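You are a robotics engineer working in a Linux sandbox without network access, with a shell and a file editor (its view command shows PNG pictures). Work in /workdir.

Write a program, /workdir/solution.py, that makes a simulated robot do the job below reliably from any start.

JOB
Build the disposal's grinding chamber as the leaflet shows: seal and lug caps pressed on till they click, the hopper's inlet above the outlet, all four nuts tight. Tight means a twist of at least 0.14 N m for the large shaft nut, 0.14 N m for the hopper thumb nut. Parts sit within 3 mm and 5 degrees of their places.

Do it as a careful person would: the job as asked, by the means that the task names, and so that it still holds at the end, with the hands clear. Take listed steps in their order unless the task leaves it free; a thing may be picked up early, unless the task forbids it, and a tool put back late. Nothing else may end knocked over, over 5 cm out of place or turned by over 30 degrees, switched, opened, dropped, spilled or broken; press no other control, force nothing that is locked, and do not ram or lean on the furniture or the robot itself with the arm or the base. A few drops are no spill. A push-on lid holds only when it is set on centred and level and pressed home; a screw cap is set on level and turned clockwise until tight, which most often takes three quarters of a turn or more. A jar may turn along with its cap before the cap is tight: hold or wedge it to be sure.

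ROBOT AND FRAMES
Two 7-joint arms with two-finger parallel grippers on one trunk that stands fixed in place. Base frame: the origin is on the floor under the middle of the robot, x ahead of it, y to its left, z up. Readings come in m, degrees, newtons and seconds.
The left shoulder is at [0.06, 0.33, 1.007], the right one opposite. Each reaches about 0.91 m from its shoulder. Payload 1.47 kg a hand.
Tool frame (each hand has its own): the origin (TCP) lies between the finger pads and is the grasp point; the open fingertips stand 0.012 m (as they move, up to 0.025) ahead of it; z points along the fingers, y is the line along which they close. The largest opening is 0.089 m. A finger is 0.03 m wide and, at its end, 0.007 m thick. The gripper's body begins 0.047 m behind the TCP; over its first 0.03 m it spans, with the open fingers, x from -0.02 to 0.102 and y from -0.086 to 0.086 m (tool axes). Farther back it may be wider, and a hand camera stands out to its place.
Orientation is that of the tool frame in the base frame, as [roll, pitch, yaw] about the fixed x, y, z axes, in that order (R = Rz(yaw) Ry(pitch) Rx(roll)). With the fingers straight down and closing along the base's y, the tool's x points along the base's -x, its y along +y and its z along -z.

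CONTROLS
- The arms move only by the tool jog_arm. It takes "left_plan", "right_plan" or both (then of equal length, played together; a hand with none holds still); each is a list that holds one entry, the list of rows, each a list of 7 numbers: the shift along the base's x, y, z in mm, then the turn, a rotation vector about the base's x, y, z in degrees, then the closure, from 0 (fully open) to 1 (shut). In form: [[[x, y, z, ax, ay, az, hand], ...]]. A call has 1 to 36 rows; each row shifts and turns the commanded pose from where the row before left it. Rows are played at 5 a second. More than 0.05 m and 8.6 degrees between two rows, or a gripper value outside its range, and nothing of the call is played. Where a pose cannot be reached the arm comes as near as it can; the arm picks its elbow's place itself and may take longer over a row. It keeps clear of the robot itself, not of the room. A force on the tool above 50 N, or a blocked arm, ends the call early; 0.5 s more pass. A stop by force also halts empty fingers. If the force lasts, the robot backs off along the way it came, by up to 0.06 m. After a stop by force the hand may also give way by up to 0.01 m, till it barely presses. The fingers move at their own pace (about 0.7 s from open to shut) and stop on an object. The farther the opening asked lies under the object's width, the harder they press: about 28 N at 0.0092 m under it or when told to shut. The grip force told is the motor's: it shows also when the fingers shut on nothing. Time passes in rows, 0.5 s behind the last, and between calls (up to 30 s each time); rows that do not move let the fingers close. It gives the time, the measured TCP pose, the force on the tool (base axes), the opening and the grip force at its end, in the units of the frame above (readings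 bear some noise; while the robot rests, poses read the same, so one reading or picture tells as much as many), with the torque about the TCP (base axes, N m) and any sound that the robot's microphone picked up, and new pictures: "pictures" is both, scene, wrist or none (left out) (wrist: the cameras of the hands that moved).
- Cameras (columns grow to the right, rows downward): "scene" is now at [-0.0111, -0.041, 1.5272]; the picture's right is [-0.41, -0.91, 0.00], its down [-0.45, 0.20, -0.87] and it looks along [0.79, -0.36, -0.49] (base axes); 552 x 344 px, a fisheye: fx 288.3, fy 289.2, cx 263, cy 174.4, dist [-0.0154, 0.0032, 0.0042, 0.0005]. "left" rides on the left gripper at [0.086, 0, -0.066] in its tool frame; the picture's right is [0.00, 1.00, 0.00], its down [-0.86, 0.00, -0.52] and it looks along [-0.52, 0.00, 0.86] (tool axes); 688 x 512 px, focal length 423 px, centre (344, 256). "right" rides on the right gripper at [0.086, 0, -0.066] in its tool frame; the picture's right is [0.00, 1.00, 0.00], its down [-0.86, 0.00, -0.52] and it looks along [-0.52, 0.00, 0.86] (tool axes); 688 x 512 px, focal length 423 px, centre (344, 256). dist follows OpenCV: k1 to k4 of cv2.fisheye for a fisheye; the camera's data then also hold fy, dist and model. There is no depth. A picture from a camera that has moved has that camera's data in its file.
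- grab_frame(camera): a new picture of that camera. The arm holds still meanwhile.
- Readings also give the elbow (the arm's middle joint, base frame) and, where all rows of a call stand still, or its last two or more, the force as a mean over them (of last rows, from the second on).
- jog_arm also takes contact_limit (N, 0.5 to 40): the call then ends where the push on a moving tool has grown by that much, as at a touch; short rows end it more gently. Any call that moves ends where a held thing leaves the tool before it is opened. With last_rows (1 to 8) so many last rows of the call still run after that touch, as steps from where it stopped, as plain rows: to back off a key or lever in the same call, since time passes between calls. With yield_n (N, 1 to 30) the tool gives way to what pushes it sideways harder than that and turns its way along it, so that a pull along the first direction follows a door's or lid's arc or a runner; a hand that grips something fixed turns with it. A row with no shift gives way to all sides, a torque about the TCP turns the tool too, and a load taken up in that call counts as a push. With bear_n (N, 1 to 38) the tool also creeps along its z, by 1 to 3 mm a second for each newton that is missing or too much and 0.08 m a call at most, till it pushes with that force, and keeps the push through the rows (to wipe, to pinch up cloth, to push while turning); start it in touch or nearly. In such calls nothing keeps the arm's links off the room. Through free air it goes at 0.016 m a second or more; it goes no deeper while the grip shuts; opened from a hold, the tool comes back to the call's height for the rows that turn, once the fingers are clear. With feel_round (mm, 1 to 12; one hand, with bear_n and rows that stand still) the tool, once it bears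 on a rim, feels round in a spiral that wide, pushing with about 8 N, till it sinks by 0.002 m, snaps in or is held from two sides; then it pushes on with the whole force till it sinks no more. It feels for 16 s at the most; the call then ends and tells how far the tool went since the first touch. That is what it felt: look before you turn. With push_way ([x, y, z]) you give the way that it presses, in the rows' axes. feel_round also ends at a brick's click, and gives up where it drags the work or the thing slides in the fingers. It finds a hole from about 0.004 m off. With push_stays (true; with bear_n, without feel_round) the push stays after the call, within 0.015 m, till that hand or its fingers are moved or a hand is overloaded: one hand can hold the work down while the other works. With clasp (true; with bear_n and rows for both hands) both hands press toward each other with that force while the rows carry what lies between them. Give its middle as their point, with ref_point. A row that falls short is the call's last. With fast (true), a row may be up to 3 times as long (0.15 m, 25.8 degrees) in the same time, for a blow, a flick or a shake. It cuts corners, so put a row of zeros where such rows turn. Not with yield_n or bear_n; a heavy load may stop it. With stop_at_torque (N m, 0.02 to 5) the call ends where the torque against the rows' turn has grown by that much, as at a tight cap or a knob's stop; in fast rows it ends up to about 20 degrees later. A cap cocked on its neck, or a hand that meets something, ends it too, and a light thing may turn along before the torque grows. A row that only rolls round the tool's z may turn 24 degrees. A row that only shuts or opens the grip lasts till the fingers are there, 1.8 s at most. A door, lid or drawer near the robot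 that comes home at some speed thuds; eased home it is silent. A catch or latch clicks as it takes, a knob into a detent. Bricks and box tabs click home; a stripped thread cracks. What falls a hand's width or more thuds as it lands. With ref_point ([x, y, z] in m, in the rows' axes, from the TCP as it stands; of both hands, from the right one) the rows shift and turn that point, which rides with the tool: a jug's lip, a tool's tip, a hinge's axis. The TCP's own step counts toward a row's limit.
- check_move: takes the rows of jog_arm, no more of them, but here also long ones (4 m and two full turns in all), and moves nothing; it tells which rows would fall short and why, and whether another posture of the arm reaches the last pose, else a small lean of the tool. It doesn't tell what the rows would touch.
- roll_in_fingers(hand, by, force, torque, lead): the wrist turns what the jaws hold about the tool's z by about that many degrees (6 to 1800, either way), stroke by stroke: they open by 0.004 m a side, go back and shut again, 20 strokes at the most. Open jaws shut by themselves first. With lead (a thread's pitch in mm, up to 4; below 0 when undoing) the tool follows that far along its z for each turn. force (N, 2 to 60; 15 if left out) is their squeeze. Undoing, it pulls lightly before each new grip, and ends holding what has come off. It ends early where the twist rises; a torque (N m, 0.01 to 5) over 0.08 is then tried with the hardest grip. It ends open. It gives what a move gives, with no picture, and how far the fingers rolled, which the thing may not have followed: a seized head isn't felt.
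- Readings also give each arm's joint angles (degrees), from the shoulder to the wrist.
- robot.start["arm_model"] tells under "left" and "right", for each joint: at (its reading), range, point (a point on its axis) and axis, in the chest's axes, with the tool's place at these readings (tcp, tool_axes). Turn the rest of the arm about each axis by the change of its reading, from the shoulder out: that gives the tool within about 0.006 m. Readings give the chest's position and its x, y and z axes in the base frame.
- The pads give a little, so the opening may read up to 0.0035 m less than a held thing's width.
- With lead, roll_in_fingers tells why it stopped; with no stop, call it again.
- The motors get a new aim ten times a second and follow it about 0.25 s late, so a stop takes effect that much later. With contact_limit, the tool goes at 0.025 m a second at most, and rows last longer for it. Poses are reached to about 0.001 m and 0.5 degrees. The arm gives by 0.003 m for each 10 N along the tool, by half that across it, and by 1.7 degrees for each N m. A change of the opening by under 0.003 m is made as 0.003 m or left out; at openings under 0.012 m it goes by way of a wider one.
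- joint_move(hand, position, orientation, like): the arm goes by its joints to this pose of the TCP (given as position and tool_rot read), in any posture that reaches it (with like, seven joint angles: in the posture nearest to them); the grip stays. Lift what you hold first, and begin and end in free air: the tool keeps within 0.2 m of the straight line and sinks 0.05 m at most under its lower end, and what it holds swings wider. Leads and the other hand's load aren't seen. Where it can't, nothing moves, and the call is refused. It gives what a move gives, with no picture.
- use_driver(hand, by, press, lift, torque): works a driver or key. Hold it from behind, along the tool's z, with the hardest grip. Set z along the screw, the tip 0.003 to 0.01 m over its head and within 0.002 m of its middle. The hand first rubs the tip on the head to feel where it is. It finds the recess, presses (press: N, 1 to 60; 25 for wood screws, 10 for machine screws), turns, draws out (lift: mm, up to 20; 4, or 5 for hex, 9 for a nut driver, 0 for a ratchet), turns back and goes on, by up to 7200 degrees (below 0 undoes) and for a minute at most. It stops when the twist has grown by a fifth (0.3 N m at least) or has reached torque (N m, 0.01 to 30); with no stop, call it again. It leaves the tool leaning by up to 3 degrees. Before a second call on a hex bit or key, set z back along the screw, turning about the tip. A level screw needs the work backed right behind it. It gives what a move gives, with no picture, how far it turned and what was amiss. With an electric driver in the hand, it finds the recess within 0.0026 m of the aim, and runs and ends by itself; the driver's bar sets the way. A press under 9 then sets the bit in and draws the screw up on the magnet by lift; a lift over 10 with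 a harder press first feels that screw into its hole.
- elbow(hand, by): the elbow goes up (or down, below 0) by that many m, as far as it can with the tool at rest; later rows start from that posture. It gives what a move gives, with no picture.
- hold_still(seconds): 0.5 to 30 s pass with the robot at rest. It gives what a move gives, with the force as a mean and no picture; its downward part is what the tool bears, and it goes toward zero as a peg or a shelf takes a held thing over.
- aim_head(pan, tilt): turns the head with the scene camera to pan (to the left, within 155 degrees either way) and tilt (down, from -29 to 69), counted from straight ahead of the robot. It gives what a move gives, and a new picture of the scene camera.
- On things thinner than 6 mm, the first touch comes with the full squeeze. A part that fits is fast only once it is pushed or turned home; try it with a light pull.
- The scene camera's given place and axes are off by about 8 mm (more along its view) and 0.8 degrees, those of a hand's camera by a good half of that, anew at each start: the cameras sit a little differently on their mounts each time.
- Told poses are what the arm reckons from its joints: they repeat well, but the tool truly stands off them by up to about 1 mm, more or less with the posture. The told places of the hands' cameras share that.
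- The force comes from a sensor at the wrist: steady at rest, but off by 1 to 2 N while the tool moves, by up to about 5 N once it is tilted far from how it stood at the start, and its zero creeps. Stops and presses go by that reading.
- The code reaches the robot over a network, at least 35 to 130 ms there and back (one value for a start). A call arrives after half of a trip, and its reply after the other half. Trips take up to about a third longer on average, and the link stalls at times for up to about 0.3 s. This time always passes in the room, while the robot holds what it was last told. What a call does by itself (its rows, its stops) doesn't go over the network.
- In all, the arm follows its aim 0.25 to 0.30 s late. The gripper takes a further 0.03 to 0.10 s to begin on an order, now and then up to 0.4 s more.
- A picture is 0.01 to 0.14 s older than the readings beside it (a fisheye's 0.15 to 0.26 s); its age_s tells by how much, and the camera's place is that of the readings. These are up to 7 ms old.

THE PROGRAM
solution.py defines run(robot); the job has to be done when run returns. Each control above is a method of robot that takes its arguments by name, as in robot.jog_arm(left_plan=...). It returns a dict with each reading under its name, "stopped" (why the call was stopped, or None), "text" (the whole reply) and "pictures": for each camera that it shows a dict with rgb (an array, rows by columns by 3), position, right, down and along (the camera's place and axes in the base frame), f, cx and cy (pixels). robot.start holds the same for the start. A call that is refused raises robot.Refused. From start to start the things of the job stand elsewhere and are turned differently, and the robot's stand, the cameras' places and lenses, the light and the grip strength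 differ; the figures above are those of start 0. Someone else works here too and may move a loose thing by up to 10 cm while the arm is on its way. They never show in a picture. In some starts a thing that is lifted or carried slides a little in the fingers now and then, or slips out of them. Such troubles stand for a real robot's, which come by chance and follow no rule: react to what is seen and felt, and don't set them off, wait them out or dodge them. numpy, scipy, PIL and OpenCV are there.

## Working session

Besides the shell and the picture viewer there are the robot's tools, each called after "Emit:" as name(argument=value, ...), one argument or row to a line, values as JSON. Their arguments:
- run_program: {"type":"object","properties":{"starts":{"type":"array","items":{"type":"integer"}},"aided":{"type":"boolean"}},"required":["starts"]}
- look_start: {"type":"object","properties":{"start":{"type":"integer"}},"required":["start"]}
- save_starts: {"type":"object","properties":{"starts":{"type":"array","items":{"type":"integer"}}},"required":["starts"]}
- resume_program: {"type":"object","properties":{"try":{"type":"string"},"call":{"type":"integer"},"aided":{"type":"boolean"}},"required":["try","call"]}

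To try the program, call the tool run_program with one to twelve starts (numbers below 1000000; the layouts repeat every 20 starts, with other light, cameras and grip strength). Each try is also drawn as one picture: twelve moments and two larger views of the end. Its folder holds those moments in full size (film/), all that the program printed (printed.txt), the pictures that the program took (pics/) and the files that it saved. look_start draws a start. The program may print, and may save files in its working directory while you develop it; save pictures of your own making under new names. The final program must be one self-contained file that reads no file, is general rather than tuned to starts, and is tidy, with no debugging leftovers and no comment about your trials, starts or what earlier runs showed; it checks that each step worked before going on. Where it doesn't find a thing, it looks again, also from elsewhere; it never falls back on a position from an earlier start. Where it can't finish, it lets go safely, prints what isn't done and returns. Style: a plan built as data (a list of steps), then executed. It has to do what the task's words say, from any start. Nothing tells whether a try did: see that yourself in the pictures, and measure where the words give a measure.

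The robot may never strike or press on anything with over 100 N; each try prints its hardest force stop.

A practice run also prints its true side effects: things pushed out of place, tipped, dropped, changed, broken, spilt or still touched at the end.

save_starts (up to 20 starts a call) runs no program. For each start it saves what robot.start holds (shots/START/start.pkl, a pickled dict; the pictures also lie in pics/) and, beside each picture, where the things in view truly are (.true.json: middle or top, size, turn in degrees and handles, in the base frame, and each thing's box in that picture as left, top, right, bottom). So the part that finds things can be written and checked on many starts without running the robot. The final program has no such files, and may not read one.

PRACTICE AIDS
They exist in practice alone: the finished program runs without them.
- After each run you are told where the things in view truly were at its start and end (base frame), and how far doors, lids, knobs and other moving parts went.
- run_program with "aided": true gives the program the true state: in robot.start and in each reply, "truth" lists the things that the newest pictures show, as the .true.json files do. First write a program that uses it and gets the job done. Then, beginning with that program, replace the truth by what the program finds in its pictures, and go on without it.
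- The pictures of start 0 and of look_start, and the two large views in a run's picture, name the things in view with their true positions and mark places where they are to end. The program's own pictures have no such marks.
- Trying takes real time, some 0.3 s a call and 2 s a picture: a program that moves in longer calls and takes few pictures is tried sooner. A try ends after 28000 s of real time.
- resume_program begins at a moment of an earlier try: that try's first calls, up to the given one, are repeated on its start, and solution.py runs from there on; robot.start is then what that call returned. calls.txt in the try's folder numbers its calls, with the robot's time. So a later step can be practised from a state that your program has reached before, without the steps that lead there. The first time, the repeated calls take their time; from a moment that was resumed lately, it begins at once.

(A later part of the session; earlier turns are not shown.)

```bash
cd /workdir; cat src/f_work.py
```

```text
# ---------------------------------------------------------------- moving parts about

REACH_MARGIN = 8.0
HOVER = 8.0
SLIDE = 1.3                     # a part that seems to have moved this far in the fingers is put down and taken anew


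def grasp(grip, azimuth, lean, side=0):
    """The pose of the tool on a part, in the part's frame."""
    axes, lean = attitude(azimuth, lean), np.radians(lean)
    end = side * grip.offset * axes[:, 1] + (grip.tips + FINGER * np.sin(lean)) * UP + 4 * np.tan(lean) * heading(azimuth)
    return frame(end - fingertips(grip.width) * axes[:, 2], axes)


@dataclass
class Route:
    """How to take a part to a pose: the tool's pose on the part, in the part's frame, when it takes it and when it lets go."""
    cost: float
    arm: Arm = None
    take: np.ndarray = None
    give: np.ndarray = None


class Mover(Bench):
    def strain(self, arm, tools, opening, lift, obstacles):
        """How awkward each pose of the tool is; infinite where it can't be reached or the hand has no room."""
        tools = np.array(tools)
        joints, fine = arm.solve(tools)
        fine &= arm.reaches([shifted(t, lift * UP + REACH_MARGIN * heading(arm.radial(t[:3, 3]))) for t in tools])
        costs = np.full(len(tools), np.inf)
        if fine.any():
            tools, roll = tools[fine], abs(joints[fine, 6])
            gaps = self.clearance(hand_kind(round(opening), True).shape, [shifted(t, 2.5 * UP) for t in tools], obstacles, 4.0)
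            aside = arm.outward * (tools[:, :3, :3] @ WRIST) @ heading(arm.radial(tools[0, :3, 3]) + 90)
            costs[fine] = np.where(gaps > 1.5, 3 * (4 - gaps), np.inf) + 0.02 * roll + 0.1 * (roll - 120).clip(0) + 0.1 * aside.clip(0)
        return costs

    def route(self, part, goal, lift, most_lean, facing=None, start=None):
        """The easiest way to take a part to the goal pose. `facing` names the arms that may, and their azimuths there."""
        grip, start = part.kind.grip, part.pose if start is None else start
        starts = np.arange(0, 360, grip.step)
        others, opening, best = self.things(part), min(grip.width + grip.slack, FULL_OPENING), Route(np.inf)
        for arm in facing or self.arms:
            if max(norm(pose[:2, 3] - arm.shoulder[:2]) for pose in (start, goal)) > 880:
                continue
            ends = np.array([facing[arm] - yaw_of(goal)]) if facing else starts
            misfit = np.where(abs(wrap(starts[:, None] - ends, part.kind.period)) > 1, np.inf, 0) if part.kind.period else 0
            for lean in np.arange(0, most_lean + 1, 5):
                base = lean + 40 * (not arm.calibrated) + 20 * (arm is not self.nearest_arm(start[:3, 3]))
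                for side in ((-1, 1) if grip.offset else (0,)) if base < best.cost else ():
                    takes, gives = ([grasp(grip, a, lean, side) for a in angles] for angles in (starts, ends))
                    taking = self.strain(arm, start @ takes, opening, 40, [*others, Thing(part.kind, start)])
                    if np.isfinite(taking).any():
                        costs = base + misfit + taking[:, None] + self.strain(arm, goal @ gives, opening - 2, lift, others)
                        i, j = np.unravel_index(costs.argmin(), costs.shape)
                        if costs[i, j] < best.cost:
                            best = Route(costs[i, j], arm, takes[i], gives[j])
        return best

    def free_spots(self, part):
        """Places on the trays where a part can be set down, the easiest to reach first."""
        spots = [apply(tray.pose, np.array([x, y, TRAY_FLOOR])) for tray in self.trays
                 for x in range(-90, 91, 30) for y in range(-120, 121, 30)]
        if part.shape.radius > 55:
            spots += [apply(tray.pose, RACK) for tray in self.trays if tray.kind is HOPPER_TRAY]
        room = Shape(Round(min(part.shape.radius, 70) + 2, 2, 30), Round(min(part.shape.radius + 25, 70), 9, 30))
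        spots = [spot for spot in spots if self.clearance(room, level(spot), self.things(part))[0] > 0
                 and all(norm(spot[:2] - other.place[:2]) > part.shape.radius + 15 for other in self.loose if other is not part)]
        return sorted(spots, key=lambda spot: norm(spot - self.nearest_arm(spot).shoulder) + 0.3 * norm(spot - part.place))

    def prepare(self, part, goal, lift, facing):
        """A route for a part to the goal. If no one grasp will do, the part is first set down nearer."""
        if not (route := self.route(part, goal, lift, part.kind.grip.lean, facing)).arm:
            stage, first = self.staging(part, goal, lift, facing)
            self.pick(part, first)
            self.set_down(first.arm, stage)
            if not (route := self.route(part, goal, lift, part.kind.grip.lean, facing)).arm:
                raise Trouble(f"the {part.kind.name} is out of reach")
        if not route.arm.calibrated:
            self.calibrate(route.arm, self.motor)
        return route

    def staging(self, part, goal, lift, facing):
        spots = self.free_spots(part)
        for spot in spots[:3] + spots[3::6]:
            options = []
            for yaw in np.arange(0, part.kind.period or 1, 30):
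                stage = level(spot, yaw_of(goal) + yaw)
                if self.clearance(part.shape, shifted(stage, 2 * UP), self.things(part))[0] > 1:
                    onward = self.route(part, goal, lift, part.kind.grip.lean, facing, stage)
                    if onward.arm and (first := self.route(part, stage, 40, 25)).arm:
                        options.append((first.cost + onward.cost, stage, first))
            if options:
                return min(options, key=lambda option: option[0])[1:]
        raise Trouble(f"the {part.kind.name} is out of reach")

    def spot(self, part, view, reach):
        """Updates the pose of a loose part that should be about where it was."""
        yaw = yaw_of(part.pose)
        found = self.detect(part.kind, view, part.place, reach, but=(part,), yaws=yaw + np.arange(-6, 7, 3) * bool(part.kind.period))
        if not found or abs(wrap(yaw_of(found[0].pose) - yaw)) > 15:
            raise Trouble(f"the {part.kind.name} is no longer where it was")
        print("  spot", (found[0].place - part.place).round(2), round(wrap(yaw_of(found[0].pose) - yaw), 1), round(found[0].score, 2))
        part.pose = found[0].pose

    def pick(self, part, route):
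        arm, grip = route.arm, part.kind.grip
        print("PICK", part.kind.name, arm.side, "cost", round(route.cost, 1), "lean", round(180 - tilt_of(route.take)), "az",
              round(yaw_of(part.pose @ route.take)), float(arm.readings["clock"]))
        height = part.shape.high - grip.tips + 14
        self.travel(arm, self.aloft(arm, part.pose @ route.take))
        arm.open_to(grip.width + grip.slack)
        self.spot(part, arm.look(), 12)
        arm.glide(shifted(part.pose @ route.take, max(height, 40) * UP))
        arm.feel(shifted(part.pose @ route.take, height * UP), 4)
        self.spot(part, arm.look(), 8)
        goal = part.pose @ route.take
        if not arm.feel(shifted(goal, (height - 10) * UP), 4) and arm.feel(goal):
            print("  touched", (arm.pose[:3, 3] - goal[:3, 3]).round(1))
            arm.rise(1.0)
        if arm.pose[2, 3] > goal[2, 3] + 4:
            raise Trouble(f"the fingers don't get round the {part.kind.name}")
        for more in (0, 3):
            arm.open_to(grip.width - grip.squeeze - more)
            arm.settle()
            if arm.grips:
                break
        print("  grip", round(arm.opening, 1), arm.reading("finger_force"), arm.reading("force"), (arm.pose[:3, 3] - goal[:3, 3]).round(1))
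        if not (arm.grips and -2.8 - 4 * grip.soft < arm.opening - grip.width < 2.8):
            arm.open_to(grip.width + grip.slack)
            raise Trouble(f"the {part.kind.name} is not between the fingers")
        arm.load, arm.hold = part, inv(shifted(goal, (arm.pose[2, 3] - goal[2, 3]) * UP)) @ goal @ inv(route.give)
        part.score, arm.slid = 0.0, np.zeros(3)
        self.gauge(arm, arm.look())
        arm.slid[:] = 0
        arm.rise(40)
        self.gauge(arm, arm.look())

    def gauge(self, arm, view):
        """Measures how the part sits in the fingers, and checks that it has not slid in them."""
        part, axes = arm.load, spin(yaw_of(arm.pose) * UP)
        if not arm.grips:
            raise Trouble(f"the {part.kind.name} has slipped out of the fingers")
        squashed = arm.pose @ np.diag([1, arm.opening / part.kind.grip.width if part.kind.grip.soft else 1, 1, 1])
        slack = [2, 0.5, 0, 0.3, 0.3, 2 * bool(part.kind.period)]
        seen = fit(part.kind, squashed @ arm.hold, [view], slack, self.things(part), (5, 4, 3, 2, 1.5, 1, 1), axes)
        hold = inv(squashed) @ seen.pose
        hold = frame(hold[:3, 3], spin(unspin(hold[:3, :3])))
        arm.slid += hold[:3, 3] - arm.hold[:3, 3]
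        print("  firm", arm.slid.round(2), unspin(hold[:3, :3] @ arm.hold[:3, :3].T).round(1), round(seen.score, 2))
        if seen.score < max(0.35, 0.7 * part.score) or (part.score and norm(arm.slid) > SLIDE):
            raise Trouble(f"the {part.kind.name} has slid in the fingers")
        part.pose, part.score, arm.hold = arm.pose @ hold, part.score or seen.score, hold

    def let_go(self, arm, height=30.0):
        grip = arm.load.kind.grip
        arm.load = None
        arm.open_to(grip.width + grip.slack - 2)
        arm.rise(height, 6)

    def set_down(self, arm, pose):
        part, goal = arm.load, pose @ inv(arm.hold)
        self.travel(arm, shifted(goal, 40 * UP))
        arm.glide(shifted(goal, 20 * UP), 6)
        arm.feel(shifted(goal, -3 * UP))
        self.let_go(arm)
        part.pose = pose

    def put_aside(self, arm):
        """Sets the held part down on a free spot that the hand can reach as it holds it."""
        part = arm.load
        poses = [level(spot, yaw_of(part.pose) + turn) for spot in self.free_spots(part) for turn in range(0, 360, 30)]
        poses = [pose for pose in poses if self.clearance(part.shape, shifted(pose, 2 * UP), self.things(part))[0] > 1]
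        costs = self.strain(arm, [pose @ inv(arm.hold) for pose in poses], arm.opening + 10, 40, self.things(part)) if poses else []
        if not np.isfinite(costs).any():
            raise Trouble(f"there is no room to put the {part.kind.name} down")
        self.set_down(arm, poses[(costs + [0.05 * apart(pose, part.pose) for pose in poses]).argmin()])

    def free_hand(self, arm):
        """Draws the hand straight up from what it was at, and puts down what it still holds."""
        arm.settle()
        if not (arm.load and arm.grips):
            arm.load = None
            arm.open_to(arm.opening + 8)
        if arm.feel(self.aloft(arm, arm.pose), 4, 9) and arm.load:
            self.let_go(arm)
        if arm.load:
            self.put_aside(arm)
```

```bash
cd /workdir; cat src/g_build.py
```

```text
# ---------------------------------------------------------------- the steps

SNUG, ENOUGH, TIGHT = 0.11, 0.16, 0.2     # N m; the job asks for 0.14
ATTEMPTS = 8
GIVE = 0.06                     # mm that the hand yields between strokes for each newton that pushes it aside
SHAFT_GRIP = Grip(12.4, 12, slack=16)


@dataclass
class Survey:
    """Find a tray to one side of the motor, and its parts."""
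    side: float
    tray: Kind
    parts: list

    def __str__(self):
        return f"finding the {self.tray.name}"

    def do(self, builder):
        builder.survey(self.side, self.tray, self.parts)


@dataclass
class Chore:
    """Something that is done to the motor as a whole."""
    text: str
    do: object

    def __str__(self):
        return self.text


@dataclass
class Mount:
    """Put a part on. Heights count from its seat, which is given in the frame of the motor or of the fitted `guide`."""
    kind: Kind
    seat: np.ndarray
    entry: float                # the height at which it begins to slide over something
    rests: float = 0.0          # the height up to which it may stay before it is pressed, screwed or let fall
    guide: Kind = MOTOR
    snaps: float = 0.0          # the force with which it is pressed on till it clicks
    pitch: float = 0.0          # of its thread
    drop: float = 0.0           # the height at which the fingers have to let it go
    blind: bool = False         # whether it hides its seat, which is then looked at beforehand

    def __str__(self):
        return f"fitting a {self.kind.name}"

    def do(self, builder):
        builder.mount(self)


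class Builder(Mover):
    home = None

    def guide(self, step):
        return next(thing for thing in (self.motor, *self.fitted) if thing.kind is step.guide)

    def seat(self, step):
        return self.guide(step).pose @ step.seat if step.guide.period else frame(self.guide(step).place, self.motor.pose[:3, :3]) @ step.seat

    def examine(self, thing, view, turns=(0,)):
        """A thing that has hardly moved, as a picture shows it; it may have made one of the turns."""
        slack, others = [1, 1, 0.5, 0, 0, 2 * bool(thing.kind.period)], self.things(thing)
        starts = [thing.pose @ level(yaw=turn) for turn in turns] + search(thing.kind, view, thing.place, 6, [yaw_of(thing.pose)])
        return max((fit(thing.kind, pose, [view], slack, others, (4, 3, 2, 1.5, 1, 1)) for pose in starts), key=lambda seen: seen.score)

    def track(self, guide, view):
        """Updates the pose of the motor or a fitted part from a picture, and tells whether it is still about where it was."""
        seen = self.examine(guide, view, (-7, -3.5, 0, 3.5, 7) if guide.kind is FLYWHEEL else (0,))
        print("  track", guide.kind.name, (seen.place - guide.place).round(2), round(wrap(yaw_of(seen.pose) - yaw_of(guide.pose)), 2), round(seen.score, 2))
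        if seen.score < 0.4:
            return False
        riders = {MOTOR: self.fitted, FLYWHEEL: [t for t in self.fitted if t.kind in (LUG, CAP)]}.get(guide.kind, [])
        for rider in riders:
            rider.pose = seen.pose @ inv(guide.pose) @ rider.pose
        guide.pose = seen.pose
        return True

    def sight(self, step, view):
        if not self.track(self.guide(step), view):
            raise Trouble(f"the {step.guide.name} is no longer where it was")

    def mount(self, step):
        part = min((t for t in self.loose if t.kind is step.kind), key=lambda t: apart(t.pose, self.motor.pose))
        for _ in range(ATTEMPTS):
            try:
                self.put_on(step, part)
                self.loose.remove(part)
                return self.fitted.append(part)
            except Trouble as trouble:
                print(f"While {step}: {trouble}.")
            self.recover(part)
        raise Trouble("it went wrong too often")

    def recover(self, part):
        """Frees the hand after a mishap, and finds the motor and the part anew."""
        for _ in range(3):
            try:
                self.free_hand(self.active)
                break
            except Trouble as trouble:
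                print(f"While freeing the hand: {trouble}.")
        self.relocate(self.motor, self.arms[1])
        self.relocate(part)

    def put_on(self, step, part):
        strokes = self.strokes(step, part) if step.pitch else {}
        goal, lift = shifted(self.seat(step), step.drop * UP), step.entry + HOVER - step.drop
        route = self.prepare(part, goal, lift, {arm: stroke[1] for arm, stroke in strokes.items()})
        arm = route.arm
        if step.blind:
            self.travel(arm, shifted(goal @ route.give, (lift + 20) * UP))
            self.sight(step, arm.look())
        self.pick(part, route)
        self.insert(arm, step)
        if step.pitch:
            self.screw(arm, step, *strokes[arm])
        if step.snaps:
            self.press(arm, step)
        self.let_go(arm)
        self.confirm(arm, step, part)

    def insert(self, arm, step):
        part, arm.clicked = arm.load, False
        self.travel(arm, shifted(self.seat(step), (step.entry + HOVER) * UP) @ inv(arm.hold))
        for _ in range(2):
            self.gauge(arm, view := arm.look())
            if not step.blind:
                self.sight(step, view)
            seat = self.seat(step)

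            def height():
                return part.place[2] - seat[2, 3]

            def lower(limit):
                arm.feel(shifted(arm.pose, (step.drop - 3 - height()) * UP), 1.8, limit)

            arm.glide(shifted(seat @ inv(arm.hold), (step.entry + 3) * UP), 4)
            arm.feel(shifted(seat @ inv(arm.hold), (step.drop - 3) * UP), 1.8)
            print("  down", (part.place - seat[:3, 3]).round(2), arm.reading("force"))
            if height() > step.rests + 1:
                lower(6)
                print("  again", (part.place - seat[:3, 3]).round(2), arm.reading("force"))
            if height() > step.rests + 2 and arm.grips:
                arm.play([arm.row()] * 3, bear_n=8, feel_round=3, push_way=[0, 0, -1])
                print("  felt", (part.place - seat[:3, 3]).round(2), arm.reading("force"))
                lower(4)
            if height() <= step.rests + 2 and arm.grips:
                return
            arm.feel(shifted(arm.pose, (step.entry + HOVER - height()) * UP), 3, 9)
        raise Trouble("it does not go on")

    def press(self, arm, step):
        """Presses the held part on till it clicks. A soft one is let go and pressed on its top."""
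        part, grip = arm.load, step.kind.grip
        if grip.soft:
            self.let_go(arm, part.shape.high + 4)
            arm.open_to(grip.width - 15)
        for more in (0, 5, 10):
            arm.feel(shifted(arm.pose, -25 * UP), 1.5, step.snaps + more)
            print("  press", more, arm.clicked, round(arm.pose[2, 3] - self.seat(step)[2, 3] - fingertips(arm.opening), 1), arm.reading("force"))
            if arm.clicked:
                if grip.soft:
                    arm.rise(4)
                arm.load = part
                return
        raise Trouble("it does not click")

    def strokes(self, step, part):
        """For each arm that can turn a nut on its seat, the azimuths between which it can."""
        seat, grip, strokes = self.seat(step), step.kind.grip, {}
        for arm in self.arms:
            azimuths = arm.radial(seat[:3, 3]) + np.arange(-178, 179, 4)
            tools = [frame(seat[:3, 3]) @ grasp(grip, azimuth, 0) for azimuth in azimuths]
            free = np.isfinite(self.strain(arm, tools, grip.width + grip.slack - 2, step.entry + HOVER, self.things(part)))
            runs = np.flatnonzero(np.diff(np.r_[0, free, 0])).reshape(-1, 2)
            if len(runs) and np.diff(runs).max() > 4:
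                first, last = runs[np.diff(runs).argmax()]
                middle, half = (azimuths[first] + azimuths[last - 1]) / 2, min(57, (azimuths[last - 1] - azimuths[first]) / 2)
                strokes[arm] = middle - half, middle + half
        if not strokes:
            raise Trouble("no hand has room to turn it")
        return strokes

    def screw(self, arm, step, low, high):
        """Runs a nut down in quick strokes, then tightens it in small steps, reading the twist at rest."""
        grip, part, seat = step.kind.grip, arm.load, self.seat(step)
        wide, middle, span, turned = grip.width + 5, (low + high) / 2, high - low, 0.0
        arm.load = None

        def roll(angle, opening):
            count = int(abs(angle) / 23) + 1
            return [arm.row(step.pitch * angle / count / 360 * UP, angle / count * UP, opening)] * count + [arm.row(opening=opening)]

        def wind_back():
            height = seat[2, 3] + grip.tips + max(0, step.rests - 1 - step.pitch * turned / 360)
            shift = [*arm.reading("force")[:2] * GIVE, height + fingertips(grip.width) - arm.pose[2, 3]]
            return [arm.row(opening=wide), arm.row(shift, opening=wide), *roll(high - middle - wrap(yaw_of(arm.pose) - middle), wide)]

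        def run_down():
            nonlocal turned
            arm.asked = grip.width - 4
            rows, onward = wind_back(), [arm.row(), *roll(-span, arm.asked)]
            again = [arm.row(opening=wide), *roll(span, wide), *onward]
            repeats = (ROWS - 1 - len(rows) - len(onward)) // len(again)
            stopped = arm.play([*rows, *onward, *again * repeats, arm.row()], stop_at_torque=SNUG)
            print(f"[{turned:.0f}{' STOP' * bool(stopped)} M{arm.reading('moment')[2]:.2f} F{norm(arm.reading('force')):.0f} w{arm.opening:.0f}]", end="")
            if stopped and "torque" not in stopped:
                raise Trouble(stopped)
            if not stopped and not arm.grips:
                raise Trouble("the nut is not between the fingers")
            turned += span * (repeats + 1) / (1 + bool(stopped))
            return bool(stopped)

        def tighten():
            arm.play(wind_back())
            zero, most = arm.reading("moment")[2], 0.0
            arm.open_to(grip.width - 12)
            print("{", end="")
            for _ in range(int(min(span, 60) / 3)):
                arm.play([arm.row(turn=-3 * UP)])
                print(round(100 * (arm.reading("moment")[2] - zero)), end=" ")
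                if (most := max(most, arm.reading("moment")[2] - zero)) >= TIGHT:
                    break
            print("}", end="")
            return most

        arm.play([arm.row(-0.5 * UP), *roll(-span, arm.asked)])
        while turned < 360 * (3 + 1.5 * step.rests / step.pitch):
            if run_down():
                twists = [tighten()]
                while SNUG / 2 < twists[-1] < TIGHT and len(twists) < 4:
                    twists.append(tighten())
                if max(twists) >= ENOUGH:
                    arm.load = part
                    print(" stroke", round(span))
                    return
        raise Trouble("the nut does not get tight")

    def confirm(self, arm, step, part):
        """Checks in a picture that the part is on its seat, and if that one leaves doubt, in others."""
        slack = [0.5, 0.5, 4, 0, 0, 3 * bool(part.kind.period)]
        for turn in (None, 0, 60, -60):
            view = arm.look() if turn is None else self.overlook(part.place, arm, 230, turn)[1]
            self.track(self.guide(step), view)
            seat = self.seat(step)
            seen = fit(part.kind, seat, [view], slack, self.things(part), (5, 4, 3, 2, 1.5, 1, 1))
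            print("  CONFIRM", (seen.place - seat[:3, 3]).round(2), round(wrap(yaw_of(seen.pose) - yaw_of(seat)), 1), round(seen.score, 2))
            if seen.score > 0.5 and norm(seen.place - seat[:3, 3]) < 2.5:
                part.pose = frame((*seen.place[:2], seat[2, 3]), seen.pose[:3, :3])
                return
        raise Trouble("it does not show on its seat")

    def true_up(self):
        """Turns the flywheel, which has play on its shaft, back by a cap, and then each lug by itself."""
        wheel, caps, lugs = ([t for t in self.fitted if t.kind is kind] for kind in (FLYWHEEL, CAP, LUG))
        wheel, arm = wheel[0], self.arms[1]
        for _ in range(6):
            view = self.overlook(wheel.place, arm, 200, wrap(yaw_of(self.motor.pose) + 90 - arm.radial(wheel.place), 180))[1]
            if not (self.track(self.motor, view) and self.track(wheel, view)):
                self.relocate(self.motor, arm)
                continue
            for lug in lugs:
                lug.pose = self.examine(lug, view, range(-12, 13, 6)).pose
            askew = {t: wrap(yaw_of(t.pose) - yaw_of(self.motor.pose), t.kind.period) for t in (wheel, *lugs)}
            print("  askew", np.round(list(askew.values()), 1))
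            if not (thing := next((t for t in askew if abs(askew[t]) > 2.2), None)):
                return
            self.twiddle(arm, min(caps, key=lambda cap: apart(cap.pose, arm.pose)) if thing is wheel else thing, thing.place, -askew[thing])
        raise Trouble("they stay askew")

    def twiddle(self, arm, part, pivot, angle):
        """Takes hold of a fitted part and turns it about a pivot."""
        grip = part.kind.grip
        tools = [level(part.place, yaw_of(self.motor.pose if part.kind is CAP else part.pose)) @ grasp(grip, azimuth, 0) for azimuth in (0, 180)]
        tool = tools[self.strain(arm, tools, grip.width + grip.slack, 30, self.things()).argmin()]
        arm.open_to(grip.width + grip.slack)
        self.travel(arm, shifted(tool, 35 * UP))
        if not arm.feel(tool, 3):
            arm.open_to(grip.width - grip.squeeze)
            arm.glide(level(pivot, angle) @ level(-pivot) @ arm.pose, 1)
            arm.open_to(grip.width + grip.slack)
        arm.rise(35)

    # the motor as a whole

    def needs(self, motor):
        """The poses of the tools that are the hardest to reach, for a pose of the motor."""
        nuts = [(self.arms[1], motor @ stud @ shifted(grasp(THUMB_NUT.grip, 0, 0), 35 * UP)) for stud in STUDS]
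        arm = self.nearest_arm(next(t for t in self.loose if t.kind is GASKET).place)
        return nuts + [(arm, frame(motor[:3, 3] + 45 * UP) @ grasp(GASKET.grip, arm.radial(motor[:3, 3]) - 90, 0, 1))]

    def comfortable(self, motors, margin):
        fine = np.ones(len(motors), bool)
        for column in zip(*map(self.needs, motors)):
            arm = column[0][0]
            places = [pose[:3, 3] + (REACH_MARGIN + margin) * heading(arm.radial(pose[:3, 3])) for _, pose in column]
            fine &= arm.reaches([frame(place, attitude(arm.radial(place))) for place in places])
        return fine

    def draw_motor(self):
        """Pulls the motor by its shaft until the hands reach all its studs."""
        self.home = self.motor.place.copy()
        for _ in range(3):
            if self.comfortable([self.motor.pose], 2)[0]:
                return
            back = bearing(-self.motor.place)
            shifts = np.array([far * heading(back + aside) for far in range(15, 181, 5) for aside in range(-60, 61, 6)])
            shifts = shifts[self.comfortable([shifted(self.motor.pose, shift) for shift in shifts], 10)]
            if not len(shifts):
                break
            base = Shape(*[solid for solid in MOTOR.shape.solids if solid.rough])
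            gaps = np.min([self.clearance(base, [shifted(self.motor.pose, share * shift + 8 * UP) for shift in shifts],
                                          self.things(self.motor), 8) for share in (0.5, 1)], 0)
            best = (norm(shifts, axis=1) + 15 * (8 - gaps)).argmin()
            print("DRAW", shifts[best].round(), gaps[best])
            self.pull(self.arms[1], shifts[best])
        raise Trouble("the motor's studs are out of reach")

    def pull(self, arm, shift):
        tools = [frame(self.motor.place) @ grasp(SHAFT_GRIP, bearing(shift) + side * turn, lean)
                 for lean in range(0, 31, 5) for turn in (90, 105, 120, 135) for side in (-1, 1)]
        costs = self.strain(arm, tools, SHAFT_GRIP.width + SHAFT_GRIP.slack, 50, self.things()) + np.arange(len(tools))
        if not np.isfinite(costs).any():
            raise Trouble("the motor is out of reach")
        on_shaft = inv(self.motor.pose) @ tools[costs.argmin()]
        self.travel(arm, shifted(self.motor.pose @ on_shaft, 50 * UP))
        arm.open_to(SHAFT_GRIP.width + SHAFT_GRIP.slack)
        if self.track(self.motor, arm.look()) and not arm.feel(self.motor.pose @ on_shaft, 4):
            arm.open_to(0)
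            arm.glide(shifted(arm.pose, shift * (1 + 2 / norm(shift))), 4)
            print("  pulled", arm.reading("force"), arm.opening)
            arm.open_to(SHAFT_GRIP.width + SHAFT_GRIP.slack)
            self.move_motor(shifted(self.motor.pose, shift))
        arm.rise(50)
        self.relocate(self.motor, arm)
        print("  motor", (self.motor.place - self.home).round(1), round(yaw_of(self.motor.pose), 1))

    def return_motor(self):
        """Pushes the motor back to where it stood, low on its body so that it can't tip."""
        arm = self.arms[1]
        for _ in range(3):
            way = (self.home - self.motor.place) * (1, 1, 0)
            print("RETURN", way.round(1), round(yaw_of(self.motor.pose), 1))
            if norm(way) < 25:
                return
            ahead = way / norm(way)
            point = self.motor.place + (55 - FLANGE) * UP - 62 * ahead
            tools = [frame(point - fingertips(26) * axes[:, 2], axes) for axes in (attitude(bearing(way), lean) for lean in range(55, 86, 5))]
            costs = sum(self.strain(arm, [shifted(tool, -back * ahead) for tool in tools], 26, 0, self.things()) for back in (8, 65))
            if not np.isfinite(costs).any():
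                break
            touch = tools[costs.argmin()]
            print("   lean", 180 - tilt_of(touch), costs.round())
            arm.open_to(26)
            self.travel(arm, shifted(touch, -65 * ahead))
            if arm.feel(shifted(touch, 15 * ahead), 4):
                print("  touch", (arm.pose[:3, 3] - touch[:3, 3]).round(1))
                arm.glide(shifted(arm.pose, way + 5 * ahead), 4)
                print("  pushed", arm.reading("force"))
                self.move_motor(shifted(self.motor.pose, way))
            arm.glide(shifted(arm.pose, -65 * ahead), 12)
            self.relocate(self.motor, arm)
        raise Trouble("the motor is not back in its place")

    def clear_hands(self):
        for arm in self.arms:
            self.rest(arm)


# ---------------------------------------------------------------- the plan

PLAN = [
    Chore("finding the motor", Builder.find_motor),
    Survey(-90, PARTS_TRAY, [(RING, 1), (FLYWHEEL, 1), (SEAL, 1), (SPACER, 1), (SHAFT_NUT, 1), (CAP, 2), (LUG, 2), (THUMB_NUT, 3)]),
    Survey(90, HOPPER_TRAY, [(GASKET, 1), (HOPPER, 1)]),
    Chore("drawing the motor within reach", Builder.draw_motor),
    Mount(SEAL, level(), entry=50, rests=9, snaps=30),
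    Mount(SPACER, level(9 * UP), entry=41),
    Mount(FLYWHEEL, level(19 * UP), entry=31),
    Mount(SHAFT_NUT, level(40 * UP), entry=10, rests=8.5, pitch=1.25),
    *[Mount(LUG, shifted(pin, 4 * UP), entry=15, guide=FLYWHEEL) for pin in PINS],
    *[Mount(CAP, shifted(pin, 13.5 * UP), entry=5.5, rests=2.5, guide=FLYWHEEL, snaps=16) for pin in PINS],
    Chore("truing up the flywheel and its lugs", Builder.true_up),
    Mount(RING, level(), entry=51),
    Mount(GASKET, level(), entry=51, rests=32.5, drop=32, guide=RING),
    Mount(HOPPER, level(8 * UP), entry=43, blind=True),
    *[Mount(THUMB_NUT, shifted(stud, 13 * UP), entry=13, rests=7, pitch=1.0, blind=True) for stud in STUDS],
    Chore("pushing the motor back to its place", Builder.return_motor),
    Chore("clearing the hands", Builder.clear_hands),
]


def run(robot):
    builder = Builder(robot)
    for number, step in enumerate(PLAN):
        try:
            step.do(builder)
        except Trouble as trouble:
            print(f"Stopped while {step}: {trouble}.")
            print("Not done: " + "; ".join(map(str, PLAN[number:])) + ".")
            return
    print("The grinding chamber is built.")
```

```bash
cd /workdir; ls; ls dev; cat dev/x_log.py dev/lib.py dev/mock.py dev/o.sh dev/res.py dev/calls.py; ls runs 2>/dev/null | tail -30; nproc
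```

```text
dev
pics
runs
shots
solution.py
src
start0
ba.py
base.py
blk.py
build.py
calls.py
ed.py
eng.py
exp.py
geo2.py
head.py
kin.py
lay.py
lib.py
m1.py
m2.py
m3.py
m4.py
m5.py
mock.py
mont.py
o.sh
ortho.py
pp.sh
res.py
t1.py
t2.py
t3.py
t4.py
t5.py
t6.py
t_kin.py
tr.py
x_log.py
x_survey.py
import pickle as _pk, traceback as _tb
_LOG, _B = [], []
def _state(b): return dict(things=[(t.kind.name, t.pose.copy(), any(t is a.load for a in b.arms), t in b.fitted) for t in b.things()], mounts=[(a.mount.copy(), a.calibrated) for a in b.arms], home=b.home)
class _Logged:
    def __init__(s, r): s.r = r; s.start = r.start; s.Refused = r.Refused; s.n = 0; _LOG.append(dict(name='start', n=0, reply=s.slim(r.start)))
    def slim(s, o): return {**o, 'pictures': {k: {a: b for a, b in p.items() if a != 'rgb'} for k, p in (o.get('pictures') or {}).items()}}
    def __getattr__(s, name):
        def f(**k):
            s.n += 1
            e = dict(name=name, n=s.n, args=k); _LOG.append(e)
            o = getattr(s.r, name)(**k); e['reply'] = s.slim(o)
            if name == 'grab_frame' and _B:
                b = _B[0]; arm = b.arms[k['camera'] == 'right']
                e['state'] = dict(_state(b), mount=arm.mount.copy(), hold=arm.hold.copy(), tool=arm.pose, opening=arm.opening, where=[f.name for f in _tb.extract_stack()[-6:-2]])
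            return o
        return f
_RESUME = None
_init = Builder.__init__
def _i(s, r):
    _init(s, r); _B[:] = [s]
    if _RESUME:
        K = {k.name: k for k in globals().values() if isinstance(k, Kind)}
        for n, p, _, fitted in _RESUME['things']:
            t = Thing(K[n], np.array(p))
            if t.kind is MOTOR: s.motor = t
            else: (s.fitted if fitted else s.loose if t.kind.grip else s.trays).append(t)
        for a, (m, c) in zip(s.arms, _RESUME['mounts']): a.mount, a.calibrated = np.array(m), c
        s.home = None if _RESUME['home'] is None else np.array(_RESUME['home'])
Builder.__init__ = _i
class _Step:
    def __init__(s, k, step): s.k, s.step = k, step
    def __str__(s): return str(s.step)
    def do(s, b):
        if _RESUME and s.k < _RESUME['step']: return
        _LOG.append(dict(name='step', n=b.robot.n, step=s.k, saved=_state(b)))
        print(f'#{s.k}@{b.robot.n}', end=' ')
        s.step.do(b)
_run = run
def run(robot):
    PLAN[:] = [_Step(k, s) for k, s in enumerate(PLAN)]
    try: _run(_Logged(robot))
    finally: _pk.dump(_LOG, open('log.pkl', 'wb'))
import builtins as _bi
_out = open('out.txt', 'w')
def print(*a, **k):
    _bi.print(*a, **k, file=_out, flush=True)
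    if str(a[0] if a else '').startswith(('Stopped', 'The ', 'While')): _bi.print(*a, **k)
import sys,glob,json,pickle,time,os
src=''.join(open(f).read() for f in sorted(glob.glob('/workdir/src/[a-z]_*.py')))
exec(compile(src,'solution.py','exec'))
from PIL import Image,ImageDraw
np.set_printoptions(precision=2,suppress=True,linewidth=180)
def pic(f):
    j=json.load(open(f.replace('.png','.json')));j['rgb']=cv2.imread(f)[...,::-1].copy();return j
CAM=frame((86,0,-66),Rotation.from_matrix(np.array([[0,1,0],[-.855,0,-.5185],[-.5185,0,.855]]).T).as_matrix())
def view(f,mount=np.eye(4),w=None):
    v=View(pic(f),mount);v.name=f
    if 'scene' not in f:
        v.tool=v.told@inv(CAM)
        if w is not None: v.hand=Thing(hand_kind(w),v.tool)
    return v
def mnt(c): return frame(c[:3],spin(c[3:]))
R1=mnt([2.36,.5,6.1,-.32,.03,-.12]);L1=mnt([4.6,1.9,-3.5,-.22,-.46,.28])
def overlay(v,things,s=3,others=(),rough=True,crop=True,size=600,gamma=.7):
    im=cv2.resize(((v.rgb/255.)**gamma*255).astype(np.uint8),None,fx=s,fy=s,interpolation=cv2.INTER_CUBIC);U=[]
    for t in things:
        P,W=t.shape.edges(apply(inv(t.pose),v.eye),rough);P=apply(t.pose,P);W=W@t.pose[:3,:3].T;k=v.shows(P,[o for o in (*others,*things) if o is not t])
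        if not k.any(): continue
        n,f,c=v.nearest_edges(P[k],W[k],1);uv=v.project(P[k]);U.append(uv)
        for p,o,w in zip(uv,norm(f-uv,axis=1),c): cv2.circle(im,tuple(np.round(((p+.5)*s-.5)*16).astype(int)),18,(0,255,0) if o<.8 and w>.4 else (255,0,255),-1,cv2.LINE_AA,4)
    im=Image.fromarray(im)
    if crop and U:
        uv=np.concatenate(U);c=(uv.max(0)+uv.min(0))/2*s;h=(uv.max(0)-uv.min(0)).max()*s/2+8*s
        im=im.crop((c[0]-h,c[1]-h,c[0]+h,c[1]+h)).resize((size,size),Image.LANCZOS)
    else: im=im.resize((size,int(size*im.height/im.width)),Image.LANCZOS)
    ImageDraw.Draw(im).text((3,3),'/'.join(getattr(v,'name','').split('/')[-3::2]),fill=(255,255,0));return im
def sheet(ims,cols=3,out='/tmp/m.png'):
    w=max(i.width for i in ims);h=max(i.height for i in ims);M=Image.new('RGB',(w*cols,h*((len(ims)+cols-1)//cols)))
    for k,i in enumerate(ims): M.paste(i,((k%cols)*w,(k//cols)*h))
    M.save(out)
def desc(t): return '%-11s %s yaw %6.1f tilt %4.1f score %.2f'%(t.kind.name,t.place,yaw_of(t.pose),tilt_of(t.pose),t.score)
def tune(build,x,widths=(4,3,3,2,2,1.5,1,1),free=None):
    """build(x)->[(shape,pose,view,others)]; fits the numbers in x"""
    x=dict(x);free=free or list(x)
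    def pts(x,keep=None):
        out=[]
        for n,(sh,T,v,oth) in enumerate(build(x)):
            eye=apply(inv(T),v.eye);E=[(apply(s.at,p),w@s.at[:3,:3].T) for s in sh.solids for p,w in s.edges(apply(s.back,eye))]
            P,W=(np.concatenate(c) for c in zip(*E));out.append((P,W,sh,T,v,oth,eye))
        return out
    for w in widths:
        M=[]
        for P,W,sh,T,v,oth,eye in pts(x):
            k=~sh.hides(P,eye)&v.shows(apply(T,P),oth);M.append((k,*v.nearest_edges(apply(T,P[k]),W[k]@T[:3,:3].T,w)))
        def res(x):
            return np.concatenate([((o[4].project(apply(o[3],o[0][m[0]]))-m[2])*m[1]).sum(1) for o,m in zip(pts(x),M)])
        r=res(x);J=[]
        for k in free:
            try: J.append((res({**x,k:x[k]+1e-4})-r)/1e-4)
            except IndexError: J.append((r-res({**x,k:x[k]-1e-4}))/1e-4)
        J=np.array(J).T;w0=np.concatenate([m[3] for m in M]);dx=np.zeros(len(free))
        for it in range(5):
            ww=w0/(1+((r+J@dx)/(.6*w))**2);dx=-np.linalg.solve((J.T*ww)@J+1e-1*np.eye(len(free)),(J.T*ww)@r)
        for k,d in zip(free,dx): x[k]+=d
    print({k:round(float(v),2) for k,v in x.items()},round(np.mean((abs(r+J@dx)<1)*w0),2));return x
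"""kinematic dry run of the whole plan with perfect vision"""
import lib
from lib import *
from lay import things
NAMES={'compact disposal motor':MOTOR,'shaft spacer':SPACER,'flywheel':FLYWHEEL,'swivel lug':LUG,'grind ring':RING,'body gasket':GASKET,'hopper':HOPPER,'shaft seal':SEAL,'large shaft nut':SHAFT_NUT,'lug cap':CAP,'hopper thumb nut':THUMB_NUT}
OFF={MOTOR:(0,1.5),HOPPER:(0,8.4),LUG:(3.5,0)}
def world(s):
    out=[]
    for n,L in things(s).items():
        for t in L:
            if n in NAMES:
                k=NAMES[n];z=861 if k is MOTOR else t['foot_top_z'][0]*1000
                out.append(Thing(k,level((t['centre'][0]*1000,t['centre'][1]*1000,z),t['yaw'])@level(-np.r_[OFF.get(k,(0,0)),0])))
    seal=[t for t in out if t.kind is SEAL][0];gas=[t for t in out if t.kind is GASKET][0]
    out+=[Thing(PARTS_TRAY,seal.pose@level((85,117,-4))),Thing(HOPPER_TRAY,gas.pose@level(-RACK))]
    return out
class Robot:
    class Refused(Exception): pass
    def __init__(s,n):
        s.start=pickle.load(open(f'/workdir/shots/{n}/start.pkl','rb'));s.o=dict(s.start);s.calls=0;s.b=None;s.worst=(99,'')
    def put(s,h,T):
        arm=s.b.arms[h=='right'];q,ok=arm.solve(T)
        if not ok[0] and abs(q[0,6])<ROLL_LIMIT-1: print('   UNREACHABLE',h,T[:3,3],q[0].round())
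        s.o=dict(s.o);s.o[h+'_position']=T[:3,3]/1000;s.o[h+'_tool_rot']=Rotation.from_matrix(T[:3,:3]).as_euler('xyz',degrees=True);s.o[h+'_joint angles']=q[0];s.o['text']='heard: snap';s.calls+=1;s.o['stopped']=None;return s.o
    def joint_move(s,hand,position,orientation,like):
        arm=s.b.arms[hand=='right'];q0=arm.reading('joint angles');R,p,_,_=arm.forward(q0+np.linspace(0,1,25)[:,None]*(np.array(like)-q0));Ts=np.array([frame(b,a) for a,b in zip(R,p)])
        if s.b.motor:
            g=s.b.clearance(hand_kind(round(arm.opening),True).shape,Ts,s.b.things(arm.load),60).min()
            if arm.load: g=min(g,s.b.clearance(arm.load.shape,Ts@arm.hold,s.b.things(arm.load),60).min())
            if g<25: print('   LOW SWING',hand,round(g),Ts[0,:3,3],position)
        return s.put(hand,frame(np.array(position)*1000,Rotation.from_euler('xyz',orientation,degrees=True).as_matrix()))
    def jog_arm(s,left_plan=None,right_plan=None,**k):
        h='left' if left_plan else 'right';rows=(left_plan or right_plan)[0];arm=s.b.arms[h=='right'];T=arm.pose;assert len(rows)<=36;Ts=[]
        for r in rows: T=frame(T[:3,3]+r[:3],spin(r[3:6])@T[:3,:3]);Ts.append(T)
        if s.b.motor and 'contact_limit' not in k and norm(rows[0][:3])>13:
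            g=s.b.clearance(hand_kind(round(arm.opening),True).shape,Ts[1:] or Ts,s.b.things(arm.load),60).min()
            if arm.load: g=min(g,s.b.clearance(arm.load.shape,np.array(Ts)@arm.hold,s.b.things(arm.load),60).min())
            if g<3: print('   CLOSE GLIDE',h,round(g),Ts[0][:3,3],T[:3,3])
        s.put(h,T);w=(1-rows[-1][6])*89
        near=[t for t in s.b.loose if apart(t.pose,T)<t.kind.grip.offset+15 and T[2,3]<t.place[2]+t.shape.high+22+10*('stop_at_torque' in k)]
        s.o[h+'_opening']=max([w]+[t.kind.grip.width for t in near[:1]])/1000
        s.o[h+'_moment']=[0,0,.25*(rows[0][5]==-3)]
        if 'stop_at_torque' in k: s.o['stopped']='torque'
        if 'contact_limit' in k and abs(rows[0][2])<.1: s.o['stopped']='touch'
        return s.o
    def hold_still(s,seconds): s.calls+=1;return s.o
class Dry(Builder):
    def track(s,*a): return True
    def spot(s,*a): return True
    def examine(s,t,*a): return t
    def gauge(s,*a): pass
    def relocate(s,t,arm=None): s.overlook(t.place,arm,330)
    def confirm(s,arm,step,part): part.pose=s.seat(step)
    def calibrate(s,arm,t): arm.calibrated=True;print('   CALIBRATE',arm.side)
Arm.look=lambda s:None;Arm.grips=property(lambda s:True)
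import builtins;P=builtins.print
def quiet(*a,**k):
    t=str(a[0]) if a else ''
    if t.startswith('PICK'): P(a[1].split()[-1]+':%s%d/%d'%(a[2][0],a[6],a[4]),end=' ')
    elif t.startswith(' stroke'): P('~%d'%a[1],end=' ')
    elif t.startswith(('   ','DRAW','While','RETURN')): P(*a,end='; ')
builtins.print=quiet
for n in map(int,sys.argv[1:]):
    r=Robot(n);b=r.b=Dry(r);W=world(n);b.motor=[t for t in W if t.kind is MOTOR][0];b.trays=W[-2:];b.loose=[t for t in W if t.kind.grip];b.arms[1].calibrated=True;b.arms[0].calibrated=n!=6
    t=time.time();P('\n==',n,end=' ')
    try:
        for step in PLAN[3:]: step.do(b)
    except Trouble as e: P('TROUBLE',step,e)
    except Exception: import traceback; P(traceback.format_exc())
    P(round(time.time()-t),'s')
# compact output of a run
grep -v "spot\|^Not done\|  grip" /workdir/runs/$1/out.txt | sed 's/\[ */[/g; s/  */ /g; s/ \]/]/g; s/stopped in row [0-9]* ([a-z]* hand)://; s/; the commanded.*//; s/CONFIRM/OK/; s/PICK //; s/ cost / c/' | awk '{printf "%s%s", (/^ /?";":"\n"), $0}' | cut -c1-${2:-700}; echo
"""res.py RUN STEP: builds solution.py to resume at that step; prints the call"""
import sys,pickle,os,numpy as np
run,k=sys.argv[1],int(sys.argv[2]);L=pickle.load(open(f'/workdir/runs/{run}/log.pkl','rb'))
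if len(sys.argv)>3:
    e=[e for e in L if e['n']==int(sys.argv[3]) and 'state' in e][0];s=dict(e['state']);s['mounts']=[(np.eye(4),False),(s['mount'],True)];s['home']=s['things'][0][1][:3,3]
else: e=[e for e in L if e['name']=='step' and e['step']==k][0];s=e['saved']
d=dict(step=k,things=[(n,p.tolist(),l,f) for n,p,l,f in s['things']],mounts=[(m.tolist(),c) for m,c in s['mounts']],home=None if s['home'] is None else s['home'].tolist())
os.system('python3 /workdir/dev/build.py /workdir/dev/x_log.py')
open('/workdir/solution.py','a').write(f'_RESUME = {d!r}\n');print('call',e['n'],'(+ the earlier offset, if that try was resumed itself)')
from lib import *
def load(run): return pickle.load(open(f'/workdir/runs/{run}/log.pkl','rb'))
def show(L,a=0,b=9999):
    for e in L:
        if not a<=e["n"]<=b or "reply" not in e or e['n']==0: continue
        k=e['args'];o=e['reply'];h='left' if 'left_plan' in k or k.get('hand')=='left' or k.get('camera')=='left' else 'right'
        if e['name'] in('hold_still','grab_frame'): continue
        rows=k.get(h+'_plan',[[]])[0];T=Rotation.from_euler('xyz',o[h+'_tool_rot'],degrees=True).as_matrix()
        print(e['n'],'%.0f'%o['clock'],e['name'][:5],h[0],len(rows) or '',np.sum(rows,0)[:6].round(1) if rows else '',{a:b for a,b in k.items() if a in('contact_limit','bear_n','feel_round')} or '','->',(1000*np.array(o[h+'_position'])).round(1),'az%.0f'%bearing(T[:,0]),'w%.1f'%(1000*o[h+'_opening']),'F',np.array(o[h+'_force']),'M%.2f'%o[h+'_moment'][2],(o['stopped'] or '')[:110],*[l for l in o['text'].splitlines() if 'heard' in l])
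KINDS={k.name:k for k in (MOTOR,PARTS_TRAY,HOPPER_TRAY,SEAL,SPACER,FLYWHEEL,SHAFT_NUT,LUG,CAP,RING,GASKET,HOPPER,THUMB_NUT)}
def looks(run):
    """(entry, view, things, load) for each picture"""
    L=load(run);files=sorted(glob.glob(f'/workdir/runs/{run}/pics/*_[lr]*.png'))[2:];out=[]
    for e,f in zip([e for e in L if 'state' in e],files):
        s=e['state'];v=view(f,s['mount']);v.hand=Thing(hand_kind(round(s['opening'])),s['tool'])
        T=[Thing(KINDS[n],p) for n,p,_,_ in s['things']];ld=[t for t,x in zip(T,s['things']) if x[2]]
        out.append((e,v,T,ld[0] if ld else None))
    return out
if __name__=='__main__': show(load(sys.argv[1]),*map(int,sys.argv[2:]))
015_start0
015_start13
015_start6
015_start8
016_start13
016_start6
017_start1
017_start3
018_start1
018_start3
019_start1
019_start3
020_start1
020_start14
020_start3
020_start6
021_start3
022_start6
023_start0
023_start1
023_start10
023_start11
023_start14
023_start2
023_start3
023_start4
023_start5
023_start7
023_start8
023_start9
2
```

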